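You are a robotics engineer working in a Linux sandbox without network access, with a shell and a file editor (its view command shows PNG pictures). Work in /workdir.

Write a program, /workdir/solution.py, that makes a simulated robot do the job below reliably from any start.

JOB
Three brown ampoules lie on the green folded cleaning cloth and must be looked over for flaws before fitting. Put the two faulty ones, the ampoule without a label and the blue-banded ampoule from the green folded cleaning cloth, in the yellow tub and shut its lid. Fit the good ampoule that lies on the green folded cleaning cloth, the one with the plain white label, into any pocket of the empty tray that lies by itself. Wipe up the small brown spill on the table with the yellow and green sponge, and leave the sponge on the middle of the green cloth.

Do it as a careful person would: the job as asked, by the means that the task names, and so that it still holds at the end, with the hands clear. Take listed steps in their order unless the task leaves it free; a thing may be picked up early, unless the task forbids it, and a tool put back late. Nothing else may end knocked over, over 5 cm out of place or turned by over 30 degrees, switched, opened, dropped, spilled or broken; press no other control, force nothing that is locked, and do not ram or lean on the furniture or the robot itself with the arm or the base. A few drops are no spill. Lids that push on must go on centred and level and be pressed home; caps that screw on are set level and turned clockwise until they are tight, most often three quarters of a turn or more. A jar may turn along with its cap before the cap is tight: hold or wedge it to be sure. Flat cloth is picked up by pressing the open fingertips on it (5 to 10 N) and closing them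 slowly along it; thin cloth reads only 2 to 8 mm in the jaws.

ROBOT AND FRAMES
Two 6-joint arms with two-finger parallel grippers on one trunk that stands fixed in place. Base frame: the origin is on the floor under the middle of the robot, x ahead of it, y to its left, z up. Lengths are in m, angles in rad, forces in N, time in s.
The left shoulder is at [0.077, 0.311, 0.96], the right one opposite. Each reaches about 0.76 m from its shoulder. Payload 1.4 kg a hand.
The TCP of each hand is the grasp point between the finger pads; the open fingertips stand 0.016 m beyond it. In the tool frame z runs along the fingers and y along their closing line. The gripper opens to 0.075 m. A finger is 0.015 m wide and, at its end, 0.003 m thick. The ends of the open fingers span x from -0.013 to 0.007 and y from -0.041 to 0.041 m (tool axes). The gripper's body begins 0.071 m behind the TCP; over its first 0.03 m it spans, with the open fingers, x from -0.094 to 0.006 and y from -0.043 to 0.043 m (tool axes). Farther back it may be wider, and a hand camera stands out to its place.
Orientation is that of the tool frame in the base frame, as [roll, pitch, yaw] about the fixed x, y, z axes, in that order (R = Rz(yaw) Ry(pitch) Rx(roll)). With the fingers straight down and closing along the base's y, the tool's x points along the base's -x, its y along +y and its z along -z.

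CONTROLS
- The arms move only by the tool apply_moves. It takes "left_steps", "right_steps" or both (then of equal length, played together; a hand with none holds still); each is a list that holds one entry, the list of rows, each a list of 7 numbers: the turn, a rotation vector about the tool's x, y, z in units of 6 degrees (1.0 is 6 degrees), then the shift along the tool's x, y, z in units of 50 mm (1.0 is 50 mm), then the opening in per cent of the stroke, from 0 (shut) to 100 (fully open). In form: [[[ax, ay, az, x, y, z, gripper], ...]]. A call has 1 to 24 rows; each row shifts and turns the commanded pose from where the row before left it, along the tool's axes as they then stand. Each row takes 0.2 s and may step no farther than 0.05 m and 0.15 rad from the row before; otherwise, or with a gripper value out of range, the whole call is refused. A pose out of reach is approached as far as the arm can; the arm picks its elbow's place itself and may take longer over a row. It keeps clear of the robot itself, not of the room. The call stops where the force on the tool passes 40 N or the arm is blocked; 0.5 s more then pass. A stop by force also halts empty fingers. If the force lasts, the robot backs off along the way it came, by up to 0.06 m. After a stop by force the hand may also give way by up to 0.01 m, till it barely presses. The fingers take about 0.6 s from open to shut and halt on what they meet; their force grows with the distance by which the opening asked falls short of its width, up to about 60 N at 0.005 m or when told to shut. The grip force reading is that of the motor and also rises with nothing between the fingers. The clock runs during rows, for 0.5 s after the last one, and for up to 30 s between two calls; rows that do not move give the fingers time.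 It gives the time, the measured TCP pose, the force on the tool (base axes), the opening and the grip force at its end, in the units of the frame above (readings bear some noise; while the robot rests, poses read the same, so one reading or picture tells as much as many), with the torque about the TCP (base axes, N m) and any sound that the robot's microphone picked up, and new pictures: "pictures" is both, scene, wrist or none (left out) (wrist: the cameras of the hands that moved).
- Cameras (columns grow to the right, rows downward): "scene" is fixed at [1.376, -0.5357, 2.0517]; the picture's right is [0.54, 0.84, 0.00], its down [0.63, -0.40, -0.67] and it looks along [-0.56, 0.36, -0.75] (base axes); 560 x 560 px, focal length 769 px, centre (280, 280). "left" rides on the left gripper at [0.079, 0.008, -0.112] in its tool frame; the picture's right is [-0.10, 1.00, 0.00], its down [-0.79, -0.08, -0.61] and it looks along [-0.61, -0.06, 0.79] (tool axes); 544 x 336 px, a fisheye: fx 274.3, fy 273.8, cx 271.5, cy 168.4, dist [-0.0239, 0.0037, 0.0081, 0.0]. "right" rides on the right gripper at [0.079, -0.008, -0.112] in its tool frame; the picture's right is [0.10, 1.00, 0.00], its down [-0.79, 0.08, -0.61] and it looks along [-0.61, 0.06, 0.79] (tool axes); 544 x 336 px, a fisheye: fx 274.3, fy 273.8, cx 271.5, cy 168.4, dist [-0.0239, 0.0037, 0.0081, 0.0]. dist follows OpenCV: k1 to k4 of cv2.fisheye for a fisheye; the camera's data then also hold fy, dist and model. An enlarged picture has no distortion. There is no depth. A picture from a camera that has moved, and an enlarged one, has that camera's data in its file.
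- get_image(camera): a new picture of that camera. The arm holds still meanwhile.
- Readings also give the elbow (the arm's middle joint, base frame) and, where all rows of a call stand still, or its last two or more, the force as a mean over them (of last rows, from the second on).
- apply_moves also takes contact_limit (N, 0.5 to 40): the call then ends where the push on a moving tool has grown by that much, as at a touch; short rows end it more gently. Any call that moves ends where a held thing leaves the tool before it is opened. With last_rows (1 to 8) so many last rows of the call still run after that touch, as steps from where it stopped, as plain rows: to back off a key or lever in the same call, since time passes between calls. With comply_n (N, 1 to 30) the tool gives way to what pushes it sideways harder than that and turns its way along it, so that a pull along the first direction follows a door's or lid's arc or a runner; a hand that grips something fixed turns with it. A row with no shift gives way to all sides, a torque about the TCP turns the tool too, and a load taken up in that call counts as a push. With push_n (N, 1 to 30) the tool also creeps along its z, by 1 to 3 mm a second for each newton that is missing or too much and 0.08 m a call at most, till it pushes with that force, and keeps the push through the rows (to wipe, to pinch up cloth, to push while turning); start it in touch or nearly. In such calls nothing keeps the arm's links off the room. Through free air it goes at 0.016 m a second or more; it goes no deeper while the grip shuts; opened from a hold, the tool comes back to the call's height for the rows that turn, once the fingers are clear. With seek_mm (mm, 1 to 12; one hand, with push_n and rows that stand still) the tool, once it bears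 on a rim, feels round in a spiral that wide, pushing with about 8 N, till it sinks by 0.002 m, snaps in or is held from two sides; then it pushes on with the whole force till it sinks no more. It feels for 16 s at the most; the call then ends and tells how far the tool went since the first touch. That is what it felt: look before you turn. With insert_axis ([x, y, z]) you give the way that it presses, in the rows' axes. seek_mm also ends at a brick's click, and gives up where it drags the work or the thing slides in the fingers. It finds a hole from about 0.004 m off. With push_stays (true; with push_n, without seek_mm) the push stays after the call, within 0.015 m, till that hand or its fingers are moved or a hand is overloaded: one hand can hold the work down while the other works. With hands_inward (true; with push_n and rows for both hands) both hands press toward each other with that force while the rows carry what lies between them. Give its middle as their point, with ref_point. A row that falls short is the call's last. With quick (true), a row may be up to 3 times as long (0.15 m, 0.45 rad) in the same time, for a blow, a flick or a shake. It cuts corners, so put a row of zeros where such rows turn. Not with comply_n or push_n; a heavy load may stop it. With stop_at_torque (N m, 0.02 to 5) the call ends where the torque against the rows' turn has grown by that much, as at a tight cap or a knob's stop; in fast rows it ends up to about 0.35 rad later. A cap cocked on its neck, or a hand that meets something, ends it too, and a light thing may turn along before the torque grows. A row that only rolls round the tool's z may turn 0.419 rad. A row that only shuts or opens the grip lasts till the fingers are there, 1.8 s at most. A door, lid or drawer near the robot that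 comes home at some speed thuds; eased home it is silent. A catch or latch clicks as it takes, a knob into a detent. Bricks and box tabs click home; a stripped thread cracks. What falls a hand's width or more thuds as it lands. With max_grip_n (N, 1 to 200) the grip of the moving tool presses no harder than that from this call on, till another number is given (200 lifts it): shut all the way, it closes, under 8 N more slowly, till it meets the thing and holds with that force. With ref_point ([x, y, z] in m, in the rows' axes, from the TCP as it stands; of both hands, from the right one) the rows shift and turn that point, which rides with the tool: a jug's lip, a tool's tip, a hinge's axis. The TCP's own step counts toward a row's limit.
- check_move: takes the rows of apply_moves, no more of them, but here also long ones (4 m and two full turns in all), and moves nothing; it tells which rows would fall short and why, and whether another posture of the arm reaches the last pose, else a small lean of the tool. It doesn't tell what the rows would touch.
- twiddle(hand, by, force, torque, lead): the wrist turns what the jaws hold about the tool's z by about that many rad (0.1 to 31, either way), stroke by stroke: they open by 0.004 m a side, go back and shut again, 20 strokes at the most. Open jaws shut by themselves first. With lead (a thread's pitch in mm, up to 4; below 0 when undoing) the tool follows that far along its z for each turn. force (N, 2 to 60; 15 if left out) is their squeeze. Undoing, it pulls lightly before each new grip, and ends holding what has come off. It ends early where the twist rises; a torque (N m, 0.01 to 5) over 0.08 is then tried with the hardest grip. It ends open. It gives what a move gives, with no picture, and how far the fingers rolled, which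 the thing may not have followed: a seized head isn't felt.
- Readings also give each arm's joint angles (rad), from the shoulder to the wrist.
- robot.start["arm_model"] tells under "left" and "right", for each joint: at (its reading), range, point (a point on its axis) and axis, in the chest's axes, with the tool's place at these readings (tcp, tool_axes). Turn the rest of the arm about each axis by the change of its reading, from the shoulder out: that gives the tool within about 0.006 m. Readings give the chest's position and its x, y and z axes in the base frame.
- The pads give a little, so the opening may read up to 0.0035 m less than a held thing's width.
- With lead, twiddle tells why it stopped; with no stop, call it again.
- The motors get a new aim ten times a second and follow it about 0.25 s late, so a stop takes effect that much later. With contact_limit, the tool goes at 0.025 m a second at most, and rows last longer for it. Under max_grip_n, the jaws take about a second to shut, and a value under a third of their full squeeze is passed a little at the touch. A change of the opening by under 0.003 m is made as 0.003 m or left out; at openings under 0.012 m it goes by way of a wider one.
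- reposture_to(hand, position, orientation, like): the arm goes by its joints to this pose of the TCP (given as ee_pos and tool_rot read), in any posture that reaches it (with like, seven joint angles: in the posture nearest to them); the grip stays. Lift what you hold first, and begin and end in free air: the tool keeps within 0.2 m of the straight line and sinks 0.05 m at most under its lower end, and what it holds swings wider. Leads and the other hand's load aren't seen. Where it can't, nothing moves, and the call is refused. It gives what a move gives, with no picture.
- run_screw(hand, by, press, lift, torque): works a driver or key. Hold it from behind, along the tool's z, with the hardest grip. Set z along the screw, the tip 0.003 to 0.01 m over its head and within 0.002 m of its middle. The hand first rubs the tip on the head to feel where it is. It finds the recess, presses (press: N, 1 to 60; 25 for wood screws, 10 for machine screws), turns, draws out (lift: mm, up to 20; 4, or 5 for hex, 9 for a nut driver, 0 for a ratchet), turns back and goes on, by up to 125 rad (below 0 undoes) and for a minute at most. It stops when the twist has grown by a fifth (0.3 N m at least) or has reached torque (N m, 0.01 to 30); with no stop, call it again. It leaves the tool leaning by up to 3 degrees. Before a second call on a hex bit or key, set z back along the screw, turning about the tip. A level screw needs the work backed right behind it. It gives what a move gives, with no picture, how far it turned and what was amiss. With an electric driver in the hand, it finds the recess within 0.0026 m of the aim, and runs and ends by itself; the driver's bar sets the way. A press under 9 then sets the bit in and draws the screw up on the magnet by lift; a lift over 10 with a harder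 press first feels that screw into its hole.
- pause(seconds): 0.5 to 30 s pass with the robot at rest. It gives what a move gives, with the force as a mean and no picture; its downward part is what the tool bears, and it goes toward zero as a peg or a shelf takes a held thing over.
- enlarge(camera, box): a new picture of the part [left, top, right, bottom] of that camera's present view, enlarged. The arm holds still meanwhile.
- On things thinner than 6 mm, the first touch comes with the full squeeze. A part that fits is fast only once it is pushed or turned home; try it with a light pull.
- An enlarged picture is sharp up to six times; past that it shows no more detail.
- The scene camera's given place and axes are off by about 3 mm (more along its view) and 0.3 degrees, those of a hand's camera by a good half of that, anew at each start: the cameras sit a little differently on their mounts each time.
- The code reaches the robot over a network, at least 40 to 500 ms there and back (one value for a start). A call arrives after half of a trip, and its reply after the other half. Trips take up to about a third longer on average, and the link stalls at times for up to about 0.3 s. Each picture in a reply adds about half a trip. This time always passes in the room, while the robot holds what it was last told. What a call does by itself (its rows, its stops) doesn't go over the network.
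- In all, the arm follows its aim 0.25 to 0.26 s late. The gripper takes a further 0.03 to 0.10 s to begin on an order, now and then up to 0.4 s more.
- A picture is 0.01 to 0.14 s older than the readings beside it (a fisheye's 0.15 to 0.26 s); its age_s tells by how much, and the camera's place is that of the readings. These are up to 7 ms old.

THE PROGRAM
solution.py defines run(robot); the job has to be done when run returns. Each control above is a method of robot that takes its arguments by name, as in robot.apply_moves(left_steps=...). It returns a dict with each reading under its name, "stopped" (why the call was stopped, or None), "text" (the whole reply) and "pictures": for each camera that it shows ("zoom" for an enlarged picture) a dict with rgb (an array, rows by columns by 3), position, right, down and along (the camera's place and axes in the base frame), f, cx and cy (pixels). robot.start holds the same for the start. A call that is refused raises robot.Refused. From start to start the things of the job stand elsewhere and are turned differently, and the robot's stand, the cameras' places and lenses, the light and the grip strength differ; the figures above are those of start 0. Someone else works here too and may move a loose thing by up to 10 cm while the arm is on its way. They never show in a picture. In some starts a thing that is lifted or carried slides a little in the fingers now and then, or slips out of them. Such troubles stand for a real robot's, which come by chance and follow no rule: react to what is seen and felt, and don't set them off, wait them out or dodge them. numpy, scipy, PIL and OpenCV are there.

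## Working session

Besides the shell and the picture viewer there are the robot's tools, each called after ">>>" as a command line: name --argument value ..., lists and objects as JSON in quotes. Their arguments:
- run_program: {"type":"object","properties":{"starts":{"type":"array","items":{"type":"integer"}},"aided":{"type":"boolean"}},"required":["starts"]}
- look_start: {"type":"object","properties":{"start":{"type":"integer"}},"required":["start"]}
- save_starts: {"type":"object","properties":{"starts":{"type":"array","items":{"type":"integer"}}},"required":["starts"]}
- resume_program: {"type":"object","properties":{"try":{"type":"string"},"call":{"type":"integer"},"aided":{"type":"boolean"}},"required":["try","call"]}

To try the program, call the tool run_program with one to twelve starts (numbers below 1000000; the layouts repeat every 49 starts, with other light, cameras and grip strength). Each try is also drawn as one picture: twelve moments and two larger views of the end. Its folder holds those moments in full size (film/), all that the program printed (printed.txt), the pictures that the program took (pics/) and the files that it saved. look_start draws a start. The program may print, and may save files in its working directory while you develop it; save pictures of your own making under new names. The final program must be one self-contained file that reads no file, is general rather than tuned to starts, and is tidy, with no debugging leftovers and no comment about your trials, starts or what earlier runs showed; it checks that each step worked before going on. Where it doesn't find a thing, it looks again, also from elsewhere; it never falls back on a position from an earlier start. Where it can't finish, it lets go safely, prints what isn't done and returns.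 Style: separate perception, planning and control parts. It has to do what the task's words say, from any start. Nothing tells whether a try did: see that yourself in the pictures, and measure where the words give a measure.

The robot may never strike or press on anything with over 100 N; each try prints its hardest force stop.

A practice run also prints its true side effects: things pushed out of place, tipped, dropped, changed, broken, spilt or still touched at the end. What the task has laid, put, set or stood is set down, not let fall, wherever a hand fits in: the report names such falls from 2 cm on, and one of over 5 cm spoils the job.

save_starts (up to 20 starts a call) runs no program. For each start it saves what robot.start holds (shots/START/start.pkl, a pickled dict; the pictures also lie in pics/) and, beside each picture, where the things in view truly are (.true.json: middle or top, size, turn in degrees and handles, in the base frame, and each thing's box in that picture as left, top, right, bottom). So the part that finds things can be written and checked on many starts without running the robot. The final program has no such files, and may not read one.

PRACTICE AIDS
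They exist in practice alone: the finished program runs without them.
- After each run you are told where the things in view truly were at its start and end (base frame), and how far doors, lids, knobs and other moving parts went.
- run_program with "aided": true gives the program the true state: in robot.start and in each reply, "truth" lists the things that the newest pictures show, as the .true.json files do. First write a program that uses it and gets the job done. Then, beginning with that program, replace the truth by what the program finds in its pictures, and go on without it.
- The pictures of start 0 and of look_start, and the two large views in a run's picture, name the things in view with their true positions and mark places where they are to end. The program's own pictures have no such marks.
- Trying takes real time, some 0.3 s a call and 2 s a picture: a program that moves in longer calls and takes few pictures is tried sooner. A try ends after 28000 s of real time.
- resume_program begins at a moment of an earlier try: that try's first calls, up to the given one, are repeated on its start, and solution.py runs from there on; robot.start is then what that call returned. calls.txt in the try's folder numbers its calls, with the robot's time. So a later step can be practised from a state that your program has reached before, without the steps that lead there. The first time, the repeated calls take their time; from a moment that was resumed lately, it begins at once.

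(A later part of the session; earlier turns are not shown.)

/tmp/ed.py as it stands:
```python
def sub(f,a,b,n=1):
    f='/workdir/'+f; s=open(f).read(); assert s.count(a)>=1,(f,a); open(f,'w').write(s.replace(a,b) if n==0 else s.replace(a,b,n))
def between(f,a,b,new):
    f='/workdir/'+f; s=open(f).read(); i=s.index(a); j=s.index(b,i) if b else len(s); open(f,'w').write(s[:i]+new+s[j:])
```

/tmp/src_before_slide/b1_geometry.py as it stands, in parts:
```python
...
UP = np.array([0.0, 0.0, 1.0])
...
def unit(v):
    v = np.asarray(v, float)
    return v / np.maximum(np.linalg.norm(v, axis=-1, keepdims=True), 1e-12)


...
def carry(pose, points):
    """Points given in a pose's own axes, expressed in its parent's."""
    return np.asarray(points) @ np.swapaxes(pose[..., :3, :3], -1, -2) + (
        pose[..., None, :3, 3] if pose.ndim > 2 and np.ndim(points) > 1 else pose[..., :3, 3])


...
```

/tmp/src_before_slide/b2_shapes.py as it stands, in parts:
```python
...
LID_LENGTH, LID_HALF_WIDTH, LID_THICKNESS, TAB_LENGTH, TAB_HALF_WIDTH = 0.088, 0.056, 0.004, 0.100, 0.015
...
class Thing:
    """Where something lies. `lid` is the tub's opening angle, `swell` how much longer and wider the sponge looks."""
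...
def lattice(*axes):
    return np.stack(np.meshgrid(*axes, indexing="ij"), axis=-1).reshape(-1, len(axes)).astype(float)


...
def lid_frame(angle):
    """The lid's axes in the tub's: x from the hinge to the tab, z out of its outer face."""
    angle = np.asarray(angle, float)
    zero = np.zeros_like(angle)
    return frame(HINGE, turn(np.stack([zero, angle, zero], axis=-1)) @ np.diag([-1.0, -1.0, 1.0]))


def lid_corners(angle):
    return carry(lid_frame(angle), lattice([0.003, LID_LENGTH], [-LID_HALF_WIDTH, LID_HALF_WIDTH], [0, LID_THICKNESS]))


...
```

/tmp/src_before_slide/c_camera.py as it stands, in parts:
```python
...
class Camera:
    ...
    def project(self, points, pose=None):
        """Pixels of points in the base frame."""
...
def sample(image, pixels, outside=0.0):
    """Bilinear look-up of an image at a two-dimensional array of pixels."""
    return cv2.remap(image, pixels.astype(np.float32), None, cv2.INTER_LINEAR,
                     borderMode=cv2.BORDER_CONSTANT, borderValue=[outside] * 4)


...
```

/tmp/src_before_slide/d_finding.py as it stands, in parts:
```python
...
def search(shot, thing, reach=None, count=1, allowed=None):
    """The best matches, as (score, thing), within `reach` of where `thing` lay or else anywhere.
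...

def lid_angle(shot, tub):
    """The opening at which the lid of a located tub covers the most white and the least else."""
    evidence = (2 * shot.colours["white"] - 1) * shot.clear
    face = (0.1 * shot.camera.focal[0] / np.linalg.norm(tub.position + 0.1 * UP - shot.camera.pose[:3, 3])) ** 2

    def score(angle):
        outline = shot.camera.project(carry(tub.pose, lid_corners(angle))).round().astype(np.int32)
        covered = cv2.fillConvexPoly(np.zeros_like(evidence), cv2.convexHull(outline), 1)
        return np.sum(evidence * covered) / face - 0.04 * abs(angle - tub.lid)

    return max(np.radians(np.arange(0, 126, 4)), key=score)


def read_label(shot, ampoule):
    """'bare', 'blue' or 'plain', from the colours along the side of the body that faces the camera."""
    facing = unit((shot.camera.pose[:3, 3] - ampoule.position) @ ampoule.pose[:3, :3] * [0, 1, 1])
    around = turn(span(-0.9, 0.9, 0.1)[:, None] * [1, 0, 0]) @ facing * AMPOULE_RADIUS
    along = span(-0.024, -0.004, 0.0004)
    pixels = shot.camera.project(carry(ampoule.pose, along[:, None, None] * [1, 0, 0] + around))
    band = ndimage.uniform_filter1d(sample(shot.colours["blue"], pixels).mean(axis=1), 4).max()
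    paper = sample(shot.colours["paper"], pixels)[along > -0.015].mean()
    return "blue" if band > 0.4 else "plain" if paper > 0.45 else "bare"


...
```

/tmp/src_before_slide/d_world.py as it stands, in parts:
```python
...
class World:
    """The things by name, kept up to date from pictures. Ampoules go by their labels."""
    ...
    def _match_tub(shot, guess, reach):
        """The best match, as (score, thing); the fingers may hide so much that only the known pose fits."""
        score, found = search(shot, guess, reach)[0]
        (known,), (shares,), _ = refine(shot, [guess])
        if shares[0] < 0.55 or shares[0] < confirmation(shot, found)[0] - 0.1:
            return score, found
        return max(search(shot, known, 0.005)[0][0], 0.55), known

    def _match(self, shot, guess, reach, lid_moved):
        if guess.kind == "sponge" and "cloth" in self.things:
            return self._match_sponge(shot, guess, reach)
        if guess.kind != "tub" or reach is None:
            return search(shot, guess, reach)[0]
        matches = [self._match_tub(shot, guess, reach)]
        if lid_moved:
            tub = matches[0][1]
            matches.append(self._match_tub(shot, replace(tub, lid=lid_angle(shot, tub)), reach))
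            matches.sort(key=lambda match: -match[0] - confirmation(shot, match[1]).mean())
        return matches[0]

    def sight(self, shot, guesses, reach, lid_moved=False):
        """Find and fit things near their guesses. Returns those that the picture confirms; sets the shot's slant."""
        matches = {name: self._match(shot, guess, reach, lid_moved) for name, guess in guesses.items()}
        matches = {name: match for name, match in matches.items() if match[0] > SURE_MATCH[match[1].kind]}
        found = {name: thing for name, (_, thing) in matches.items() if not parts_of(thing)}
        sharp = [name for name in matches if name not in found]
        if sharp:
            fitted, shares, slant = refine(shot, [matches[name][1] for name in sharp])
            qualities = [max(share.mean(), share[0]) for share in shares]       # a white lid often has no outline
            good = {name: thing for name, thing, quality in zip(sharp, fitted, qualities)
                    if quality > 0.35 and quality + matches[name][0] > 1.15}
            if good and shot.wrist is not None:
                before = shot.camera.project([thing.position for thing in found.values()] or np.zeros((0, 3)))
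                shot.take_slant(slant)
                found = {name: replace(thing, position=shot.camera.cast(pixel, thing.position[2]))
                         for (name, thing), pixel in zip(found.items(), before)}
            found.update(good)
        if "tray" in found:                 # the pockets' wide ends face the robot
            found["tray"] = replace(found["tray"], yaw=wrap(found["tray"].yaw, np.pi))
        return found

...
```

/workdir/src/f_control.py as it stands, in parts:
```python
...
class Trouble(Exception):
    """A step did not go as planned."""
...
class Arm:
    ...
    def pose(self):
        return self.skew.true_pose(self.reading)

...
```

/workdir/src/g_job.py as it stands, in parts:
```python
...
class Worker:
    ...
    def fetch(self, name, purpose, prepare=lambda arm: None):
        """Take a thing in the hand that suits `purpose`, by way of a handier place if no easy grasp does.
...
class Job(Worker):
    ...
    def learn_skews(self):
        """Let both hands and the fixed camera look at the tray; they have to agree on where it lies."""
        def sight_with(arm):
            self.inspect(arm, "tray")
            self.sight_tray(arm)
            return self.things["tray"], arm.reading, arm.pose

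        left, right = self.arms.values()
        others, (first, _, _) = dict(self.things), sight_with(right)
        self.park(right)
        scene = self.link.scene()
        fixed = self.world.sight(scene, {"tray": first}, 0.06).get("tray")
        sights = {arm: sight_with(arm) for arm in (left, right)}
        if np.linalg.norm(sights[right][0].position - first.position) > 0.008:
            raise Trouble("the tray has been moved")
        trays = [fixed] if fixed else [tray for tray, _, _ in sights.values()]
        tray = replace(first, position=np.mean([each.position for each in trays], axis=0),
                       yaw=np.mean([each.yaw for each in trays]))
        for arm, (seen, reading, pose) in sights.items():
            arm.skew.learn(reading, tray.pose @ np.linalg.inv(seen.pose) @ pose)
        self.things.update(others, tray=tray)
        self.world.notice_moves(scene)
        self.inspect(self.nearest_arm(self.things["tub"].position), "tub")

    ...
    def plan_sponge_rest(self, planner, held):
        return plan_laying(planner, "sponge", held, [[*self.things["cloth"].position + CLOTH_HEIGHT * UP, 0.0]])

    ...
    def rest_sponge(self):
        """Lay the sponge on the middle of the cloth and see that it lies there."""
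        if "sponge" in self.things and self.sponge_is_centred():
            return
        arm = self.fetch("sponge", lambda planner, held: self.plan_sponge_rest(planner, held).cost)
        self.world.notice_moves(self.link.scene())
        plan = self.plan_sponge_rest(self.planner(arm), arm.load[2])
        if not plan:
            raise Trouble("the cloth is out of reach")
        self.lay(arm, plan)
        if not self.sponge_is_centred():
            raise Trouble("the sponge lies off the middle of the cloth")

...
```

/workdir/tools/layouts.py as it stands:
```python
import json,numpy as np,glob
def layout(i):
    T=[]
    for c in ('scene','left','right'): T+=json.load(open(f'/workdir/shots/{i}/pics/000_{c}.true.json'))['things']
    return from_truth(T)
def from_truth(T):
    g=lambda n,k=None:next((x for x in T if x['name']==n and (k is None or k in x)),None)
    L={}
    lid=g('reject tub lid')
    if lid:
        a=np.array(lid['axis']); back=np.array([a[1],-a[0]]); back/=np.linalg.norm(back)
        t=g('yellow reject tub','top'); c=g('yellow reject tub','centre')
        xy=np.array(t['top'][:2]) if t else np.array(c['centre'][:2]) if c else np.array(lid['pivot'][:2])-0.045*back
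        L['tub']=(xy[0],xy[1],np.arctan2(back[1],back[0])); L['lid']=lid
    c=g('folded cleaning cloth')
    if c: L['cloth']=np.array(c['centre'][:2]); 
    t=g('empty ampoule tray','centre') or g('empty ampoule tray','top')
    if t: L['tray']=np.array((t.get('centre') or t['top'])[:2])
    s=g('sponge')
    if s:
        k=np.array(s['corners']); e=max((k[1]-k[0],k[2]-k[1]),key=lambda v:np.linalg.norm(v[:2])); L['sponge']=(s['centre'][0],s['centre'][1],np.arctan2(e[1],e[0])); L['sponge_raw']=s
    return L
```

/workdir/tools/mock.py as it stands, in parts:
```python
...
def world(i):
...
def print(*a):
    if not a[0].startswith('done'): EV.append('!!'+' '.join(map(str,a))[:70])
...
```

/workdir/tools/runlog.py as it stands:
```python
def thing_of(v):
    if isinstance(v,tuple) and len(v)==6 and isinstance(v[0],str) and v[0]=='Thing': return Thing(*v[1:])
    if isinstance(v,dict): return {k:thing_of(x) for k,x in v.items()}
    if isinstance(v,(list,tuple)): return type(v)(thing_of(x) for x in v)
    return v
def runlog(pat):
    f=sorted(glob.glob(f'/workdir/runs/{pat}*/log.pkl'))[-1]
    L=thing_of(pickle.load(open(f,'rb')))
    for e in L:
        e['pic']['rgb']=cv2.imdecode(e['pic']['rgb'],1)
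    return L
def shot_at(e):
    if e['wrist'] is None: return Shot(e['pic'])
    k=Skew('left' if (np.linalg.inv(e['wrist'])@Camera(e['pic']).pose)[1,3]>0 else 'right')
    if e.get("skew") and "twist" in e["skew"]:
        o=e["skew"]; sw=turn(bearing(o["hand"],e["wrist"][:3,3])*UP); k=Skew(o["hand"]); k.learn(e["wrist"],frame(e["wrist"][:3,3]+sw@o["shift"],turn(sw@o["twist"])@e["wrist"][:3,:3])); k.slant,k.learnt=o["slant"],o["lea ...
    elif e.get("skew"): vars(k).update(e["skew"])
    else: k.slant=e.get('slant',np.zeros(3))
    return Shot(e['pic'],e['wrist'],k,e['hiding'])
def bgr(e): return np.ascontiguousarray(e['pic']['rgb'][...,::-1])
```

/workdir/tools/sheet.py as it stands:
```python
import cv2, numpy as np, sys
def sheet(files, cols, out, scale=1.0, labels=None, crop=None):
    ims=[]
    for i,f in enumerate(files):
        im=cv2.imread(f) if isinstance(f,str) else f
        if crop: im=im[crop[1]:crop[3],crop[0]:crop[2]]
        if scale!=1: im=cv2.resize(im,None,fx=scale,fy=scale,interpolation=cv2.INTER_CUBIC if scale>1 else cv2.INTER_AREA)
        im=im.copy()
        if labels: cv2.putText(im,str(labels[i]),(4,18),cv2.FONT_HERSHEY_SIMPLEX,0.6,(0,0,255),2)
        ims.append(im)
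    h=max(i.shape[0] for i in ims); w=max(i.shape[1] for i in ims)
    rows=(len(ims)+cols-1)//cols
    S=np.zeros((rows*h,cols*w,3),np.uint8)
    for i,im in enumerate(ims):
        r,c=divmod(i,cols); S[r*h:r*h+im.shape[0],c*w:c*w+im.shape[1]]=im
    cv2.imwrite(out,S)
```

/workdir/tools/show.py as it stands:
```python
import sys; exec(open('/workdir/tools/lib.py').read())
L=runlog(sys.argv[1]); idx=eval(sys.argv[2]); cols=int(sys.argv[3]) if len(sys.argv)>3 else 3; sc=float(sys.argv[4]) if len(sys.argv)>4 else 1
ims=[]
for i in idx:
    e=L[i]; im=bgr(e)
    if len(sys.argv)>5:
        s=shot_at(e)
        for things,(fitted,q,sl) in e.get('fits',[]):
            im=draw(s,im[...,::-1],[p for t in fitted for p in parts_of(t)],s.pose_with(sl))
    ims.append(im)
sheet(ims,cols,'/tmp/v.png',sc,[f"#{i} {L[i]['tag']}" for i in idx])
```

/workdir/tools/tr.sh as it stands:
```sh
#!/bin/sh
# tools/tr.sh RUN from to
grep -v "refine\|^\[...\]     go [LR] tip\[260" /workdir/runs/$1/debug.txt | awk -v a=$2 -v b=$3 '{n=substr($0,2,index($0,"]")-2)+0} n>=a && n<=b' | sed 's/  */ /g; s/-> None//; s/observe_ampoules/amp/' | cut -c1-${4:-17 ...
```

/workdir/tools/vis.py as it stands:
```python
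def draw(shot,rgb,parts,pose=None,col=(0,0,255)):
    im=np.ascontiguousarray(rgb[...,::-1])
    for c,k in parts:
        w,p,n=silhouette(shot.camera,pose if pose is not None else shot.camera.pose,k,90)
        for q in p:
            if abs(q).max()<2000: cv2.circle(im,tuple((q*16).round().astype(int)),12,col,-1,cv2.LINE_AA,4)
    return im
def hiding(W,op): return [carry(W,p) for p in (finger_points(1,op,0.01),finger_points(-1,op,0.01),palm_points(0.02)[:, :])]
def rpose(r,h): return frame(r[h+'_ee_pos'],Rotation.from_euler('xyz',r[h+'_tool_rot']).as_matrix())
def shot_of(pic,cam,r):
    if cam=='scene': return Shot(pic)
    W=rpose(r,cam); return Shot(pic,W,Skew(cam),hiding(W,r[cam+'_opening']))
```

View /tmp/v.png

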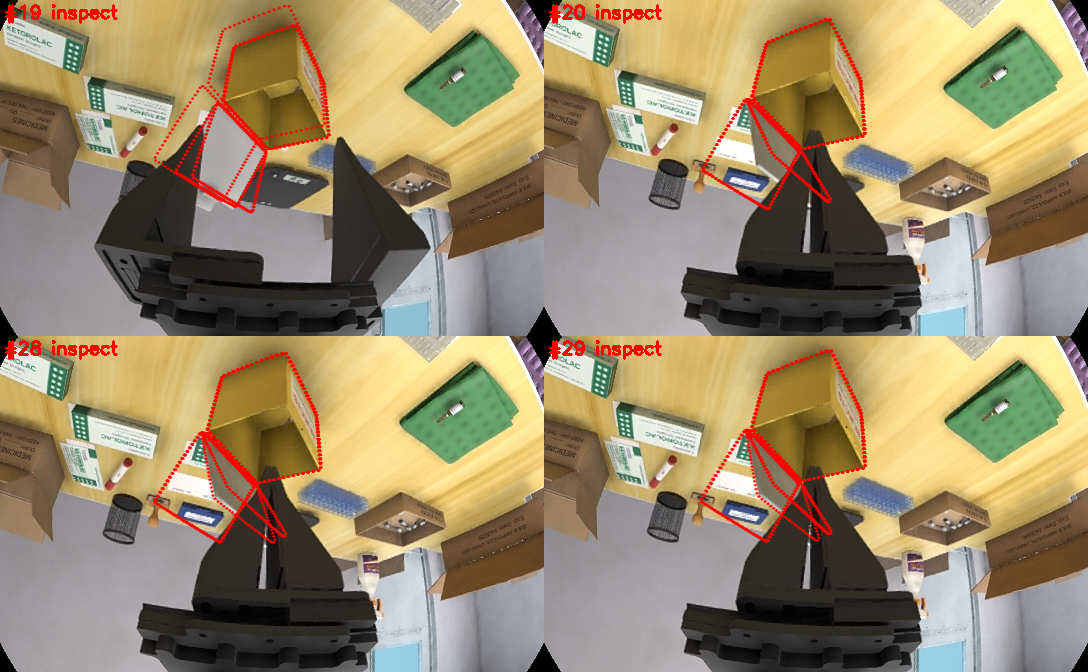

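```bash
cd /workdir && cat > /tmp/lidstat.py <<'EOF'
import re,glob,os,sys
for d in sorted(sum((glob.glob(f'/workdir/runs/{p}*') for p in sys.argv[1:]),[])):
    f=d+'/debug.txt'
    if not os.path.exists(f): continue
    txt=re.sub(r' +',' ',open(f).read())
    if '> shut_lid' not in txt or 'done: shut' not in txt: continue
    seg=txt[txt.index('> shut_lid'):txt.index('done: shut')]
    out=[];push=False
    for l in seg.split('\n'):
        m=re.search(r'sight #\d+ -> .*tub\[(\d+), (-?\d+), \d+\] y(-?\d+) lid(-?\d+)',l)
        if m: out.append(m.group(4)); xy=m.group(1,2)
        m=re.search(r'push_lid (.) Plan\(([\d.]+)\)',l)
        if m: out.append(f'{m.group(1)}{m.group(2)}'); push=True
        m=re.search(r'go . tip\[(\d+), (-?\d+), (\d+)\] t(\d+)',l)
        if m and push and m.group(1)!='260': out[-1]+=f't{m.group(4)}'; push=False
        if 'click' in l: out.append('*')
    print(os.path.basename(d)[:3],int(d.split('start')[1])%49,' '.join(out))
EOF
python3 /tmp/lidstat.py 029 032 033 037 041 | cut -c1-110; grep -n "refine #20\|refine #29" runs/041_start95292/debug.txt | cut -c1-100; grep -n "LID_\|TAB_" src/b2_shapes.py | head
```

```text
029 19 120 L0.9t80 55 R1.4t60 * -1
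029 1 118 R3.0t76 65 R0.8t20 * -1
029 13 122 L5.0t81 64 R1.9t40 * -1
029 23 119 L3.0t82 69 R2.1t40 * -1
029 26 114 R2.7t80 66 R1.7t36 * -2
029 31 114 R3.0t75 62 R1.8t36 * -1
029 32 120 L2.7t75 74 R1.9t28 * -1
029 47 118 L3.3t85 64 R1.7t40 * -1
029 44 120 L1.0t48 55 L1.0t60 * -0
029 30 122 L1.0t44 57 R0.7t20 * 0
029 27 121 R0.8t40 56 R0.6t20 * 1
029 42 119 L0.9t80 50 R1.1t60 * 1
032 44 119 L1.0t48 56 L1.0t60 * 1
032 30 122 L1.0t44 57 R0.7t20 * 0
032 44 119 L1.0t48 58 L1.0t60 * 1
032 32 119 L2.5t75 69 R1.7t20 * -1
032 15 120 L1.2t61 63 R1.1t22 * -1
032 2 127 L1.6t75 62 R1.0t20 * -2
033 21 120 R0.9t80 59 R0.9t40 * 1
033 22 117 R2.7t75 60 R0.9t20 * -4
033 23 121 L3.1t82 67 R2.0t40 * -1
033 24 120 R2.8t75 61 R2.0t44 * -1
033 25 120 R0.9t80 62 R1.0t60 * 1
037 3 120 R0.8t41 58 R0.6t20 * 1
037 4 120 L2.4t61 66 L0.9t20 * -1
037 7 120 R0.9t40 55 R0.8t40 * -0
037 8 120 R0.9t80 44 R0.9t40 * 1
037 14 121 R0.8t41 55 R0.5t10 * -1
037 16 119 R1.8t81 63 R1.6t36 * -0
037 17 121 L1.9t75 68 L1.8t36 * -1 -3
037 20 120 R1.2t67 61 R1.6t60 * 1
037 28 121 R0.9t40 52 R0.8t40 * 0
037 29 121 L0.9t48 53 R0.7t20 * 0
037 33 120 L1.2t71 64 R1.0t22 * -2
037 35 121 L0.9t60 55 R0.9t40 * 3
041 37 120 R0.9t80 56 R0.8t40 * 1
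041 40 120 L0.9t48 58 R0.9t40 * 1
041 43 120 R0.9t70 59 R0.9t40 * -0
041 45 120 L1.0t48 66 R0.9t22 * -2
041 46 119 L1.3t67 60 R0.9t20 * -1
041 48 119 R1.1t80 57 R1.1t60 * 0
041 0 119 R0.8t44 62 R0.9t60 * 0
041 11 84 R1.1t80 113 R2.2t81 111 R1.6t81 64 R2.6t60 * -4
041 18 120 R0.9t41 60 R0.9t40 * 1
041 28 121 R0.9t41 51 R0.8t40 * 1
041 29 122 L0.9t48 57 R0.8t20 * -1
041 36 118 R1.8t82 117 R1.8t82 121 R2.0t82 117 R1.8t82 117 R1.9t82 122 R2.2t82 122 R2.2t82 118 R1.9t82 120 R2.
136:[ 97]       refine #20 ['tub'] [[0.86, 0.02]] [-1.9, -2.2, 2.7]
137:[ 97]       refine #20 ['tub'] [[0.86, 0.02]] [-2.2, -3.3, 2.7]
138:[ 97]       refine #20 ['tub'] [[0.86, 0.16]] [-3.1, -3.7, 2.8]
139:[ 97]       refine #20 ['tub'] [[0.86, 0.16]] [-3.7, -4.6, 2.8]
140:[ 97]       refine #20 ['tub'] [[0.87, 0.02]] [-1.9, -2.7, 2.7]
141:[ 97]       refine #20 ['tub'] [[0.87, 0.16]] [-2.3, -3.7, 2.8]
142:[ 97]       refine #20 ['tub'] [[0.87, 0.16]] [-2.3, -3.7, 2.8]
256:[184]       refine #29 ['tub'] [[0.8, 0.1]] [-2.5, -0.8, 2.4]
257:[184]       refine #29 ['tub'] [[0.79, 0.3]] [-3.1, -6.2, 1.8]
258:[184]       refine #29 ['tub'] [[0.8, 0.16]] [-3.9, -3.1, 2.4]
259:[184]       refine #29 ['tub'] [[0.8, 0.18]] [-4.9, -3.5, 2.4]
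260:[184]       refine #29 ['tub'] [[0.8, 0.1]] [-2.6, -0.7, 2.4]
261:[184]       refine #29 ['tub'] [[0.8, 0.19]] [-4.7, -3.0, 2.4]
262:[184]       refine #29 ['tub'] [[0.8, 0.1]] [-2.6, -0.7, 2.4]
15:LID_LENGTH, LID_HALF_WIDTH, LID_THICKNESS, TAB_LENGTH, TAB_HALF_WIDTH = 0.088, 0.056, 0.004, 0.100, 0.015
80:    return carry(lid_frame(angle), lattice([0.003, LID_LENGTH], [-LID_HALF_WIDTH, LID_HALF_WIDTH], [0, LID_THICKNESS]))
```

```bash
cd /workdir && cat > /tmp/liddata.py <<'EOF'
exec(open('/workdir/tools/lib.py').read())
import os
out=[]
for d in sum((sorted(glob.glob(f'/workdir/runs/{p}*')) for p in ('029','032','033','037','041')),[]):
    name=os.path.basename(d)
    try: L=runlog(name)
    except Exception: continue
    for i,e in enumerate(L):
        for u in e.get('uses',[]):
            if u[0]=='sight' and len(u[1])>3 and u[1][3] is True and 'tub' in u[1][1]:
                e2={k:v for k,v in e.items() if k in ('pic','wrist','hiding','skew')}
                g=u[1][1]['tub']; s=shot_at(e); w=World(); w.things=dict(u[1][0])
                tub=w._match_tub(s,g,0.12)[1]
                r=w.sight(s,{'tub':g},0.12,True).get('tub')
                out.append((name,i,e2,(g.position,g.yaw,g.lid),(tub.position,tub.yaw,tub.lid),r and (r.position,r.yaw,r.lid)))
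pickle.dump(out,open('/tmp/lid.pkl','wb')); print(len(out))
EOF
time python3 /tmp/liddata.py; python3 tools/show.py 041_start147011 "[17,18,19,20,21]" 3 0.8 1; tools/tr.sh 041_start147011 70 140 150 | grep -v "go [LR]" | grep -v "grip" | awk '/shut_lid/{f=1} f{print} /done: shut/{exit}'
```

```text
153
[ 82] > shut_lid 
[ 82] > inspect R tub
[ 86] sight #17 -> {cloth[492, 201, 720] y0, tub[675, 38, 720] y-50 lid84} 
[ 86] > push_lid R Plan(1.1) 1.05 0.009
[ 92] > inspect R tub
[ 95] sight #18 -> {cloth[495, 205, 720] y0, tub[682, 43, 720] y-40 lid113} 
[ 95] > push_lid R Plan(2.2) 1.05 0.009
[101] > inspect R tub
[104] sight #19 -> {cloth[495, 208, 720] y0, tub[680, 54, 720] y-48 lid111} 
[104] > push_lid R Plan(1.6) 1.05 0.009
[110] > inspect R tub
[113] sight #20 -> {cloth[495, 207, 720] y0, tub[676, 54, 720] y-43 lid64} 
[113] > push_lid R Plan(2.6) 0 0.009
[117] ! ['heard: click']
[118] > inspect R tub
[121] sight #21 -> {cloth[497, 200, 720] y0, tub[683, 50, 720] y-50 lid-4} 
[121] PRINT done: shut the tub's lid
real	5m42.702s
user	5m37.498s
sys	0m0.630s
```

View /tmp/v.png

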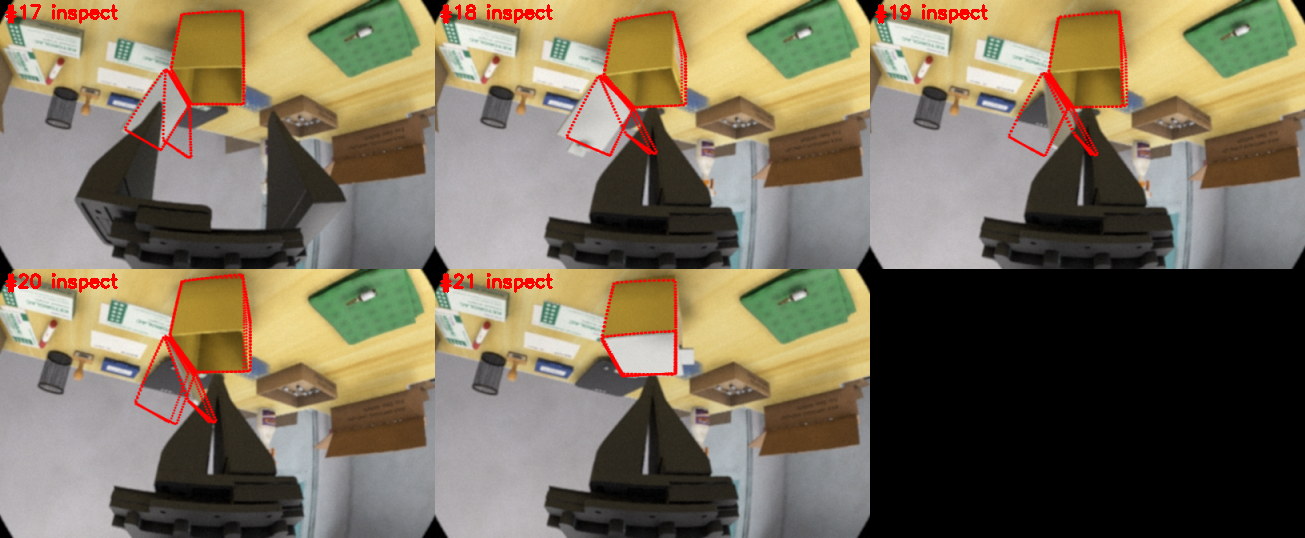

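```bash
cd /workdir && cat > /tmp/lidtry.py <<'EOF'
exec(open('/workdir/tools/lib.py').read())
D=pickle.load(open('/tmp/lid.pkl','rb'))
A=np.radians(np.arange(0,127,2))
def feats(shot,tub):
    tones=shot.tones*np.array([1.5,1,1],np.float32)
    g=np.sqrt(sum(cv2.Sobel(tones,-1,*o,scale=1/8)**2 for o in ((1,0),(0,1))).sum(axis=2))
    F=[]
    for a in A:
        lid=tub.pose@lid_frame(a)
        u=np.linspace(0.1,0.95,24)
        edges=[np.column_stack([u*LID_LENGTH,0*u+s*LID_HALF_WIDTH,0*u+0.002]) for s in (1,-1)]+[np.column_stack([0*u+LID_LENGTH,(2*u-1.05)*LID_HALF_WIDTH,0*u+0.002])]
        rows=[]
        for e in edges:
            p=shot.camera.project(carry(lid,e)); n=unit(p[-1]-p[0])[::-1]*[1,-1]
            tr=p[None]+np.arange(-3,4)[:,None,None]*n
            rows.append((sample(g,tr),sample(shot.clear,tr).min(axis=0)>0.99,np.linalg.norm(p[-1]-p[0])))
        o=shot.camera.project(carry(tub.pose,lid_corners(a))).round().astype(np.int32)
        cov=cv2.fillConvexPoly(np.zeros_like(g),cv2.convexHull(o),1)*shot.clear
        inner=cv2.erode(cov,np.ones((7,7)))>0
        face=(0.1*shot.camera.focal[0]/np.linalg.norm(tub.position+0.1*UP-shot.camera.pose[:3,3]))**2
        F.append(dict(rows=rows,g=g[inner][::3],w=shot.colours['white'][cov>0][::3],area=cov.sum()/face,inner=inner.sum()/face))
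    return F
out=[]
for name,i,e,g,t,r in D:
    s=shot_at(e); tub=Thing('tub',*t); out.append(feats(s,tub))
pickle.dump(out,open('/tmp/lidf.pkl','wb'))
EOF
python3 /tmp/lidtry.py && cat > /tmp/lidev.py <<'EOF'
import pickle,numpy as np,itertools
D=pickle.load(open('/tmp/lid.pkl','rb')); FF=pickle.load(open('/tmp/lidf.pkl','rb'))
A=np.arange(0,127,2)
ramp=lambda v,a,b:np.clip((v-a)/(b-a),0,1)
lab={('041_start147011',17):120,('041_start147011',18):125,('041_start147011',19):64}
lab.update({('041_start95292',i):88 for i in range(20,30)})
T=np.array([lab.get((d[0],d[1]),np.degrees(d[5][2]) if d[5] else np.nan) for d in D]); G=np.array([np.degrees(d[3][2]) for d in D])
def table(lo,hi):
    X=np.zeros((len(D),len(A),4))
    for k,F in enumerate(FF):
        for j,f in enumerate(F):
            num=sum((ramp(g,lo,hi)*v).sum(axis=1).max() for g,v,l in f['rows']); den=sum(v.sum() for g,v,l in f['rows'])
            X[k,j]=(num+0.4*8)/(den+8), ramp(f['g'],lo,hi).sum()/(len(f['g'])+10), (2*f['w']-1).sum()/(len(f['w'])+10), (2*f['w']-1).mean()*f['area'] if len(f['w']) else 0
    return X
res=[]
for lo,hi in ((0.01,0.03),(0.015,0.05),(0.02,0.08)):
    X=table(lo,hi)
    for we,wi,ww,wa,wp in itertools.product((0,1),(0,0.5,1,2),(0,0.25,0.5),(0,0.5,1),(0.04,0.1,0.2)):
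        S=X@[we,-wi,ww,wa]-wp*np.abs(np.radians(A[None]-G[:,None]))
        est=A[S.argmax(1)]; err=np.abs(est-T)
        wrong=np.abs(A[None]-T[:,None])>14
        margin=np.where(wrong,-9,S).max(1)-np.where(wrong,S,-9).max(1)
        ok=~np.isnan(T)
        res.append(((err[ok]>14).sum(),-np.percentile(margin[ok],5)/(we+wa+ww+1e-9),(lo,hi),(we,wi,ww,wa,wp),[(D[k][0][4:],D[k][1],int(est[k]),int(T[k])) for k in np.flatnonzero(ok&(err>14))][:5]))
res.sort(key=lambda r:r[:2])
for r in res[:12]: print(r)
print([r for r in res if r[3]==(0,0,0,1,0.04)][0], np.isnan(T).sum())
EOF
python3 /tmp/lidev.py
```

```text
(np.int64(6), np.float64(-0.003058296502319015), (0.01, 0.03), (1, 0, 0, 1, 0.04), [('start95292', 21, 72, 88), ('start95292', 25, 72, 88), ('start95292', 26, 72, 88), ('start95292', 27, 72, 88), ('start95292', 28, 72, 88)])
(np.int64(6), np.float64(-0.002685162029996429), (0.01, 0.03), (1, 0, 0, 0.5, 0.04), [('start95292', 21, 72, 88), ('start95292', 25, 72, 88), ('start95292', 26, 72, 88), ('start95292', 27, 72, 88), ('start95292', 28, 72, 88)])
(np.int64(6), np.float64(-0.002011098951646081), (0.01, 0.03), (1, 0, 0, 1, 0.1), [('start95292', 21, 72, 88), ('start95292', 25, 72, 88), ('start95292', 26, 72, 88), ('start95292', 27, 72, 88), ('start95292', 28, 72, 88)])
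(np.int64(7), np.float64(-0.0012888986293318205), (0.01, 0.03), (1, 0, 0, 0.5, 0.1), [('start95292', 21, 72, 88), ('start95292', 23, 72, 88), ('start95292', 25, 70, 88), ('start95292', 26, 72, 88), ('start95292', 27, 72, 88)])
(np.int64(8), np.float64(-0.001369368632633155), (0.015, 0.05), (1, 0, 0, 1, 0.04), [('start95292', 21, 72, 88), ('start95292', 22, 72, 88), ('start95292', 23, 72, 88), ('start95292', 25, 72, 88), ('start95292', 26, 72, 88)])
(np.int64(8), np.float64(-0.0004332582041239332), (0.015, 0.05), (1, 0, 0, 0.5, 0.04), [('start95292', 21, 72, 88), ('start95292', 22, 72, 88), ('start95292', 23, 72, 88), ('start95292', 25, 72, 88), ('start95292', 26, 72, 88)])
(np.int64(8), np.float64(-0.00032217108196022116), (0.015, 0.05), (1, 0, 0, 1, 0.1), [('start95292', 21, 72, 88), ('start95292', 22, 72, 88), ('start95292', 23, 72, 88), ('start95292', 25, 72, 88), ('start95292', 26, 72, 88)])
(np.int64(8), np.float64(-0.00026576970052441393), (0.01, 0.03), (1, 0, 0, 1, 0.2), [('start95292', 21, 72, 88), ('start95292', 22, 72, 88), ('start95292', 23, 72, 88), ('start95292', 25, 70, 88), ('start95292', 26, 72, 88)])
(np.int64(8), np.float64(0.0009630051965406752), (0.015, 0.05), (1, 0, 0, 0.5, 0.1), [('start95292', 21, 72, 88), ('start95292', 22, 72, 88), ('start95292', 23, 72, 88), ('start95292', 25, 70, 88), ('start95292', 26, 72, 88)])
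(np.int64(8), np.float64(0.001423158169161446), (0.015, 0.05), (1, 0, 0, 1, 0.2), [('start95292', 21, 72, 88), ('start95292', 22, 72, 88), ('start95292', 23, 72, 88), ('start95292', 25, 70, 88), ('start95292', 26, 72, 88)])
(np.int64(9), np.float64(0.0010382070384425514), (0.01, 0.03), (1, 0, 0, 0.5, 0.2), [('start95292', 21, 72, 88), ('start95292', 22, 72, 88), ('start95292', 23, 72, 88), ('start95292', 24, 72, 88), ('start95292', 25, 70, 88)])
(np.int64(9), np.float64(0.003140285838376399), (0.01, 0.03), (1, 0, 0.25, 1, 0.04), [('start95292', 21, 72, 88), ('start95292', 22, 72, 88), ('start95292', 23, 72, 88), ('start95292', 24, 72, 88), ('start95292', 25, 70, 88)])
(np.int64(24), np.float64(0.02079052040446639), (0.01, 0.03), (0, 0, 0, 1, 0.04), [('start197275', 20, 90, 64), ('start246924', 18, 102, 64), ('start98042', 23, 102, 118), ('start1002', 21, 108, 59), ('start1004', 21, 90, 60)]) 1
```

```bash
cd /workdir && cat > /tmp/lidview.py <<'EOF'
exec(open('/workdir/tools/lib.py').read())
D=pickle.load(open('/tmp/lid.pkl','rb'))
def tile(name,i,angles):
    d=next(d for d in D if d[0].endswith(name) and d[1]==i); s=shot_at(d[2]); tub=Thing('tub',*d[4])
    c=s.camera.project(tub.position+0.11*UP).astype(int); k=4
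    x0,y0=max(c[0]-70,0),max(c[1]-60,0)
    im=cv2.resize(bgr(d[2])[y0:y0+130,x0:x0+140],None,fx=k,fy=k,interpolation=cv2.INTER_CUBIC)
    for a,col in zip(angles,((0,0,255),(255,0,0),(0,160,0))):
        o=((s.camera.project(carry(tub.pose,lid_corners(np.radians(a))))-[x0,y0]+0.5)*k).astype(np.int32)
        cv2.polylines(im,[cv2.convexHull(o)],True,col,1)
    cv2.putText(im,f'{name} {i} {angles}',(3,14),0,0.5,(0,0,255),1)
    return cv2.copyMakeBorder(im,0,520-im.shape[0],0,560-im.shape[1],0)
ts=[tile(*a) for a in eval(sys.argv[1])]
while len(ts)%2: ts.append(ts[0]*0)
cv2.imwrite('/tmp/v.png',np.vstack([np.hstack(ts[i:i+2]) for i in range(0,len(ts),2)]))
EOF
python3 /tmp/lidview.py "[('95292',21,(74,88)),('147011',19,(64,))]"
```

```text
(no output)
```

View /tmp/v.png

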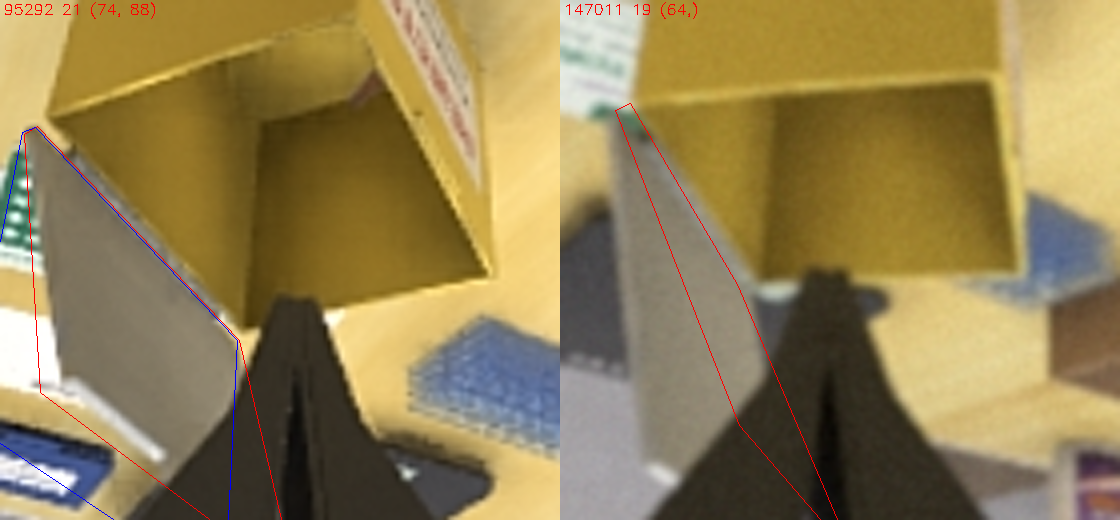

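```bash
cd /workdir && sed -i "s/19):64}/19):80}/; s/i):88 for/i):71 for/" /tmp/lidev.py && sed -i "s/for r in res\[:12\]: print(r)/for r in res[:14]: print(r[0],round(-r[1],3),*r[2:])/" /tmp/lidev.py && python3 /tmp/lidev.py
```

```text
0 0.081 (0.02, 0.08) (1, 0.5, 0.5, 0.5, 0.1) []
0 0.078 (0.02, 0.08) (1, 0, 0.25, 1, 0.2) []
0 0.078 (0.02, 0.08) (1, 0, 0, 1, 0.2) []
0 0.077 (0.02, 0.08) (1, 0.5, 0.5, 1, 0.2) []
0 0.076 (0.015, 0.05) (1, 0, 0.5, 0.5, 0.2) []
0 0.075 (0.02, 0.08) (1, 0.5, 0.25, 1, 0.2) []
0 0.075 (0.015, 0.05) (1, 0.5, 0.5, 0.5, 0.2) []
0 0.075 (0.02, 0.08) (1, 0, 0.5, 0.5, 0.1) []
0 0.075 (0.02, 0.08) (1, 0, 0.5, 1, 0.2) []
0 0.074 (0.02, 0.08) (1, 1, 0.25, 1, 0.2) []
0 0.073 (0.02, 0.08) (1, 1, 0.5, 1, 0.2) []
0 0.073 (0.015, 0.05) (1, 0, 0.25, 0.5, 0.2) []
0 0.073 (0.02, 0.08) (1, 0.5, 0.5, 0.5, 0.04) []
0 0.07 (0.02, 0.08) (1, 1, 0.5, 0.5, 0.1) []
(np.int64(24), np.float64(0.03193053912740267), (0.01, 0.03), (0, 0, 0, 1, 0.04), [('start197275', 20, 90, 64), ('start246924', 18, 102, 64), ('start98042', 23, 102, 118), ('start1002', 21, 108, 59), ('start1004', 21, 90, 60)]) 1
```

```bash
cd /workdir && cat > /tmp/lid2.py <<'EOF'
exec(open('/workdir/tools/lib.py').read())
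D=pickle.load(open('/tmp/lid.pkl','rb'))
A=np.arange(0,126,3)
lab={('041_start147011',17):120,('041_start147011',18):125,('041_start147011',19):80}
lab.update({('041_start95292',i):71 for i in range(20,30)})
T=np.array([lab.get((d[0],d[1]),np.degrees(d[5][2]) if d[5] else np.nan) for d in D]); G=np.array([np.degrees(d[3][2]) for d in D])
def terms(shot,tub):
    white=(2*shot.colours["white"]-1)*shot.clear
    change=np.linalg.norm(np.concatenate(np.gradient(shot.tones*np.float32([1.5,1,1]),axis=(0,1)),axis=-1),axis=-1)
    contrast=ramp(change,0.02,0.08).astype(np.float32)
    face=(0.1*shot.camera.focal[0]/np.linalg.norm(tub.position+0.1*UP-shot.camera.pose[:3,3]))**2
    rim=lattice([0,LID_LENGTH],[-LID_HALF_WIDTH,LID_HALF_WIDTH],[0.002])[[0,2,3,1]]
    edges=np.linspace(rim[:-1],rim[1:],28,axis=1)[:,2:-2]
    out=[]
    for a in np.radians(A):
        o=shot.camera.project(carry(tub.pose,lid_corners(a))).round().astype(np.int32)
        cov=cv2.fillConvexPoly(np.zeros_like(white),cv2.convexHull(o),1)
        px=shot.camera.project(carry(tub.pose@lid_frame(a),edges))
        n=unit(px[:,-1:]-px[:,:1])[...,::-1]*[1,-1]
        seen=sample(shot.clear,px)
        shown=np.max([np.sum(seen*sample(contrast,px+k*n),axis=1) for k in range(-3,4)],axis=0)
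        simple=sample(cv2.dilate(contrast,np.ones((5,5))),px)*seen
        out.append([np.sum(white*cov)/face,(shown.sum()+3)/(seen.sum()+8),(simple.sum()+3)/(seen.sum()+8)])
    return out
X=np.array([terms(shot_at(d[2]),Thing('tub',*d[4])) for d in D]); ok=~np.isnan(T)
pickle.dump((X,T,G,A),open('/tmp/lidx.pkl','wb'))
for w in ([1,1,0],[0.5,1,0],[1,0,1],[0.5,0,1]):
    for wp in (0.05,0.1,0.15,0.2):
        r=[]
        for g in (G,G*0,G*0+60,G*0+120):
            S=X@w-wp*np.abs(np.radians(A[None]-g[:,None])); err=np.abs(A[S.argmax(1)]-T)[ok]; r.append(int((err>14).sum()))
        print(w,wp,r)
EOF
python3 /tmp/lid2.py
```

```text
[1, 1, 0] 0.05 [0, 0, 0, 1]
[1, 1, 0] 0.1 [0, 0, 0, 1]
[1, 1, 0] 0.15 [0, 1, 0, 3]
[1, 1, 0] 0.2 [0, 1, 1, 12]
[0.5, 1, 0] 0.05 [1, 1, 2, 2]
[0.5, 1, 0] 0.1 [1, 1, 2, 4]
[0.5, 1, 0] 0.15 [1, 16, 2, 8]
[0.5, 1, 0] 0.2 [1, 28, 4, 13]
[1, 0, 1] 0.05 [2, 2, 3, 13]
[1, 0, 1] 0.1 [0, 1, 1, 13]
[1, 0, 1] 0.15 [0, 1, 1, 18]
[1, 0, 1] 0.2 [1, 1, 3, 22]
[0.5, 0, 1] 0.05 [1, 1, 2, 15]
[0.5, 0, 1] 0.1 [1, 1, 3, 17]
[0.5, 0, 1] 0.15 [1, 12, 5, 28]
[0.5, 0, 1] 0.2 [1, 30, 5, 38]
```

```bash
cd /workdir && cp -r src /tmp/src_041 && python3 - <<'EOF'
exec(open('/tmp/ed.py').read())
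between('src/d_finding.py','def lid_angle(shot, tub):','def read_label(','''def lid_angle(shot, tub):
    """The opening at which the lid of a located tub covers the most white and its free edges show most clearly."""
    white = (2 * shot.colours["white"] - 1) * shot.clear
    face = (0.1 * shot.camera.focal[0] / np.linalg.norm(tub.position + 0.1 * UP - shot.camera.pose[:3, 3])) ** 2
    change = np.concatenate(np.gradient(shot.tones * np.float32([1.5, 1, 1]), axis=(0, 1)), axis=-1)
    contrast = ramp(np.linalg.norm(change, axis=-1), 0.02, 0.08)
    rim = lattice([0, LID_LENGTH], [-LID_HALF_WIDTH, LID_HALF_WIDTH], [LID_THICKNESS / 2])[[0, 2, 3, 1]]
    edges = np.linspace(rim[:-1], rim[1:], 28, axis=1)[:, 2:-2]

    def score(angle):
        outline = shot.camera.project(carry(tub.pose, lid_corners(angle))).round().astype(np.int32)
        covered = cv2.fillConvexPoly(np.zeros_like(white), cv2.convexHull(outline), 1)
        pixels = shot.camera.project(carry(tub.pose @ lid_frame(angle), edges))
        normals, seen = unit(pixels[:, -1:] - pixels[:, :1])[..., ::-1] * [1, -1], sample(shot.clear, pixels)
        shown = np.max([np.sum(seen * sample(contrast, pixels + k * normals), axis=1) for k in range(-3, 4)], axis=0)
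        return np.sum(white * covered) / face + (shown.sum() + 3) / (seen.sum() + 8) - 0.1 * abs(angle - tub.lid)

    return max(np.radians(np.arange(0, 126, 3)), key=score)


''')
between('src/d_world.py','        matches = [self._match_tub(shot, guess, reach)]','    def sight(','''        score, tub = self._match_tub(shot, guess, reach)
        return self._match_tub(shot, replace(tub, lid=lid_angle(shot, tub)), reach) if lid_moved else (score, tub)

''')
between('src/g_job.py','        fixed = self.world.sight(scene, {"tray": first}','        for arm, (seen, reading, pose) in sights.items():','''        sights = {arm: sight_with(arm) for arm in (left, right)}
        if np.linalg.norm(sights[right][0].position - first.position) > 0.008:
            raise Trouble("the tray has been moved")
        trays = [tray for tray, _, _ in sights.values()]
        fixed = self.world.sight(scene, {"tray": first}, 0.06).get("tray")
        if fixed and np.linalg.norm(2 * fixed.position - trays[0].position - trays[1].position) < 0.04:
            trays.append(fixed)                         # else the tub hides an end of it from the fixed camera
        tray = replace(first, position=np.mean([each.position for each in trays], axis=0),
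                       yaw=np.mean([each.yaw for each in trays]))
''')
sub('src/g_job.py','''        arm = self.fetch("sponge", lambda planner, held: self.plan_sponge_rest(planner, held).cost)
        self.world''','''        cloth = self.things["cloth"]
        arm = self.fetch("sponge", lambda planner, held: self.plan_sponge_rest(planner, held).cost)
        self.things["cloth"] = cloth                    # from close over the sponge too little of it is seen
        self.world''')
EOF
cat /tmp/ed.py; sed -n '/def learn_skews/,/def tub_is_below/p' src/g_job.py; sed -n '/def _match(/,/def sight/p' src/d_world.py; awk 'length>120' src/*.py
```

```text
def sub(f,a,b,n=1):
    f='/workdir/'+f; s=open(f).read(); assert s.count(a)>=1,(f,a); open(f,'w').write(s.replace(a,b) if n==0 else s.replace(a,b,n))
def between(f,a,b,new):
    f='/workdir/'+f; s=open(f).read(); i=s.index(a); j=s.index(b,i) if b else len(s); open(f,'w').write(s[:i]+new+s[j:])
    def learn_skews(self):
        """Let both hands and the fixed camera look at the tray; they have to agree on where it lies."""
        def sight_with(arm):
            self.inspect(arm, "tray")
            self.sight_tray(arm)
            return self.things["tray"], arm.reading, arm.pose

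        left, right = self.arms.values()
        others, (first, _, _) = dict(self.things), sight_with(right)
        self.park(right)
        scene = self.link.scene()
        sights = {arm: sight_with(arm) for arm in (left, right)}
        if np.linalg.norm(sights[right][0].position - first.position) > 0.008:
            raise Trouble("the tray has been moved")
        trays = [tray for tray, _, _ in sights.values()]
        fixed = self.world.sight(scene, {"tray": first}, 0.06).get("tray")
        if fixed and np.linalg.norm(2 * fixed.position - trays[0].position - trays[1].position) < 0.04:
            trays.append(fixed)                         # else the tub hides an end of it from the fixed camera
        tray = replace(first, position=np.mean([each.position for each in trays], axis=0),
                       yaw=np.mean([each.yaw for each in trays]))
        for arm, (seen, reading, pose) in sights.items():
            arm.skew.learn(reading, tray.pose @ np.linalg.inv(seen.pose) @ pose)
        self.things.update(others, tray=tray)
        self.world.notice_moves(scene)
        self.inspect(self.nearest_arm(self.things["tub"].position), "tub")

    def tub_is_below(self, arm):
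    def _match(self, shot, guess, reach, lid_moved):
        if guess.kind == "sponge" and "cloth" in self.things:
            return self._match_sponge(shot, guess, reach)
        if guess.kind != "tub" or reach is None:
            return search(shot, guess, reach)[0]
        score, tub = self._match_tub(shot, guess, reach)
        return self._match_tub(shot, replace(tub, lid=lid_angle(shot, tub)), reach) if lid_moved else (score, tub)

    def sight(self, shot, guesses, reach, lid_moved=False):
```

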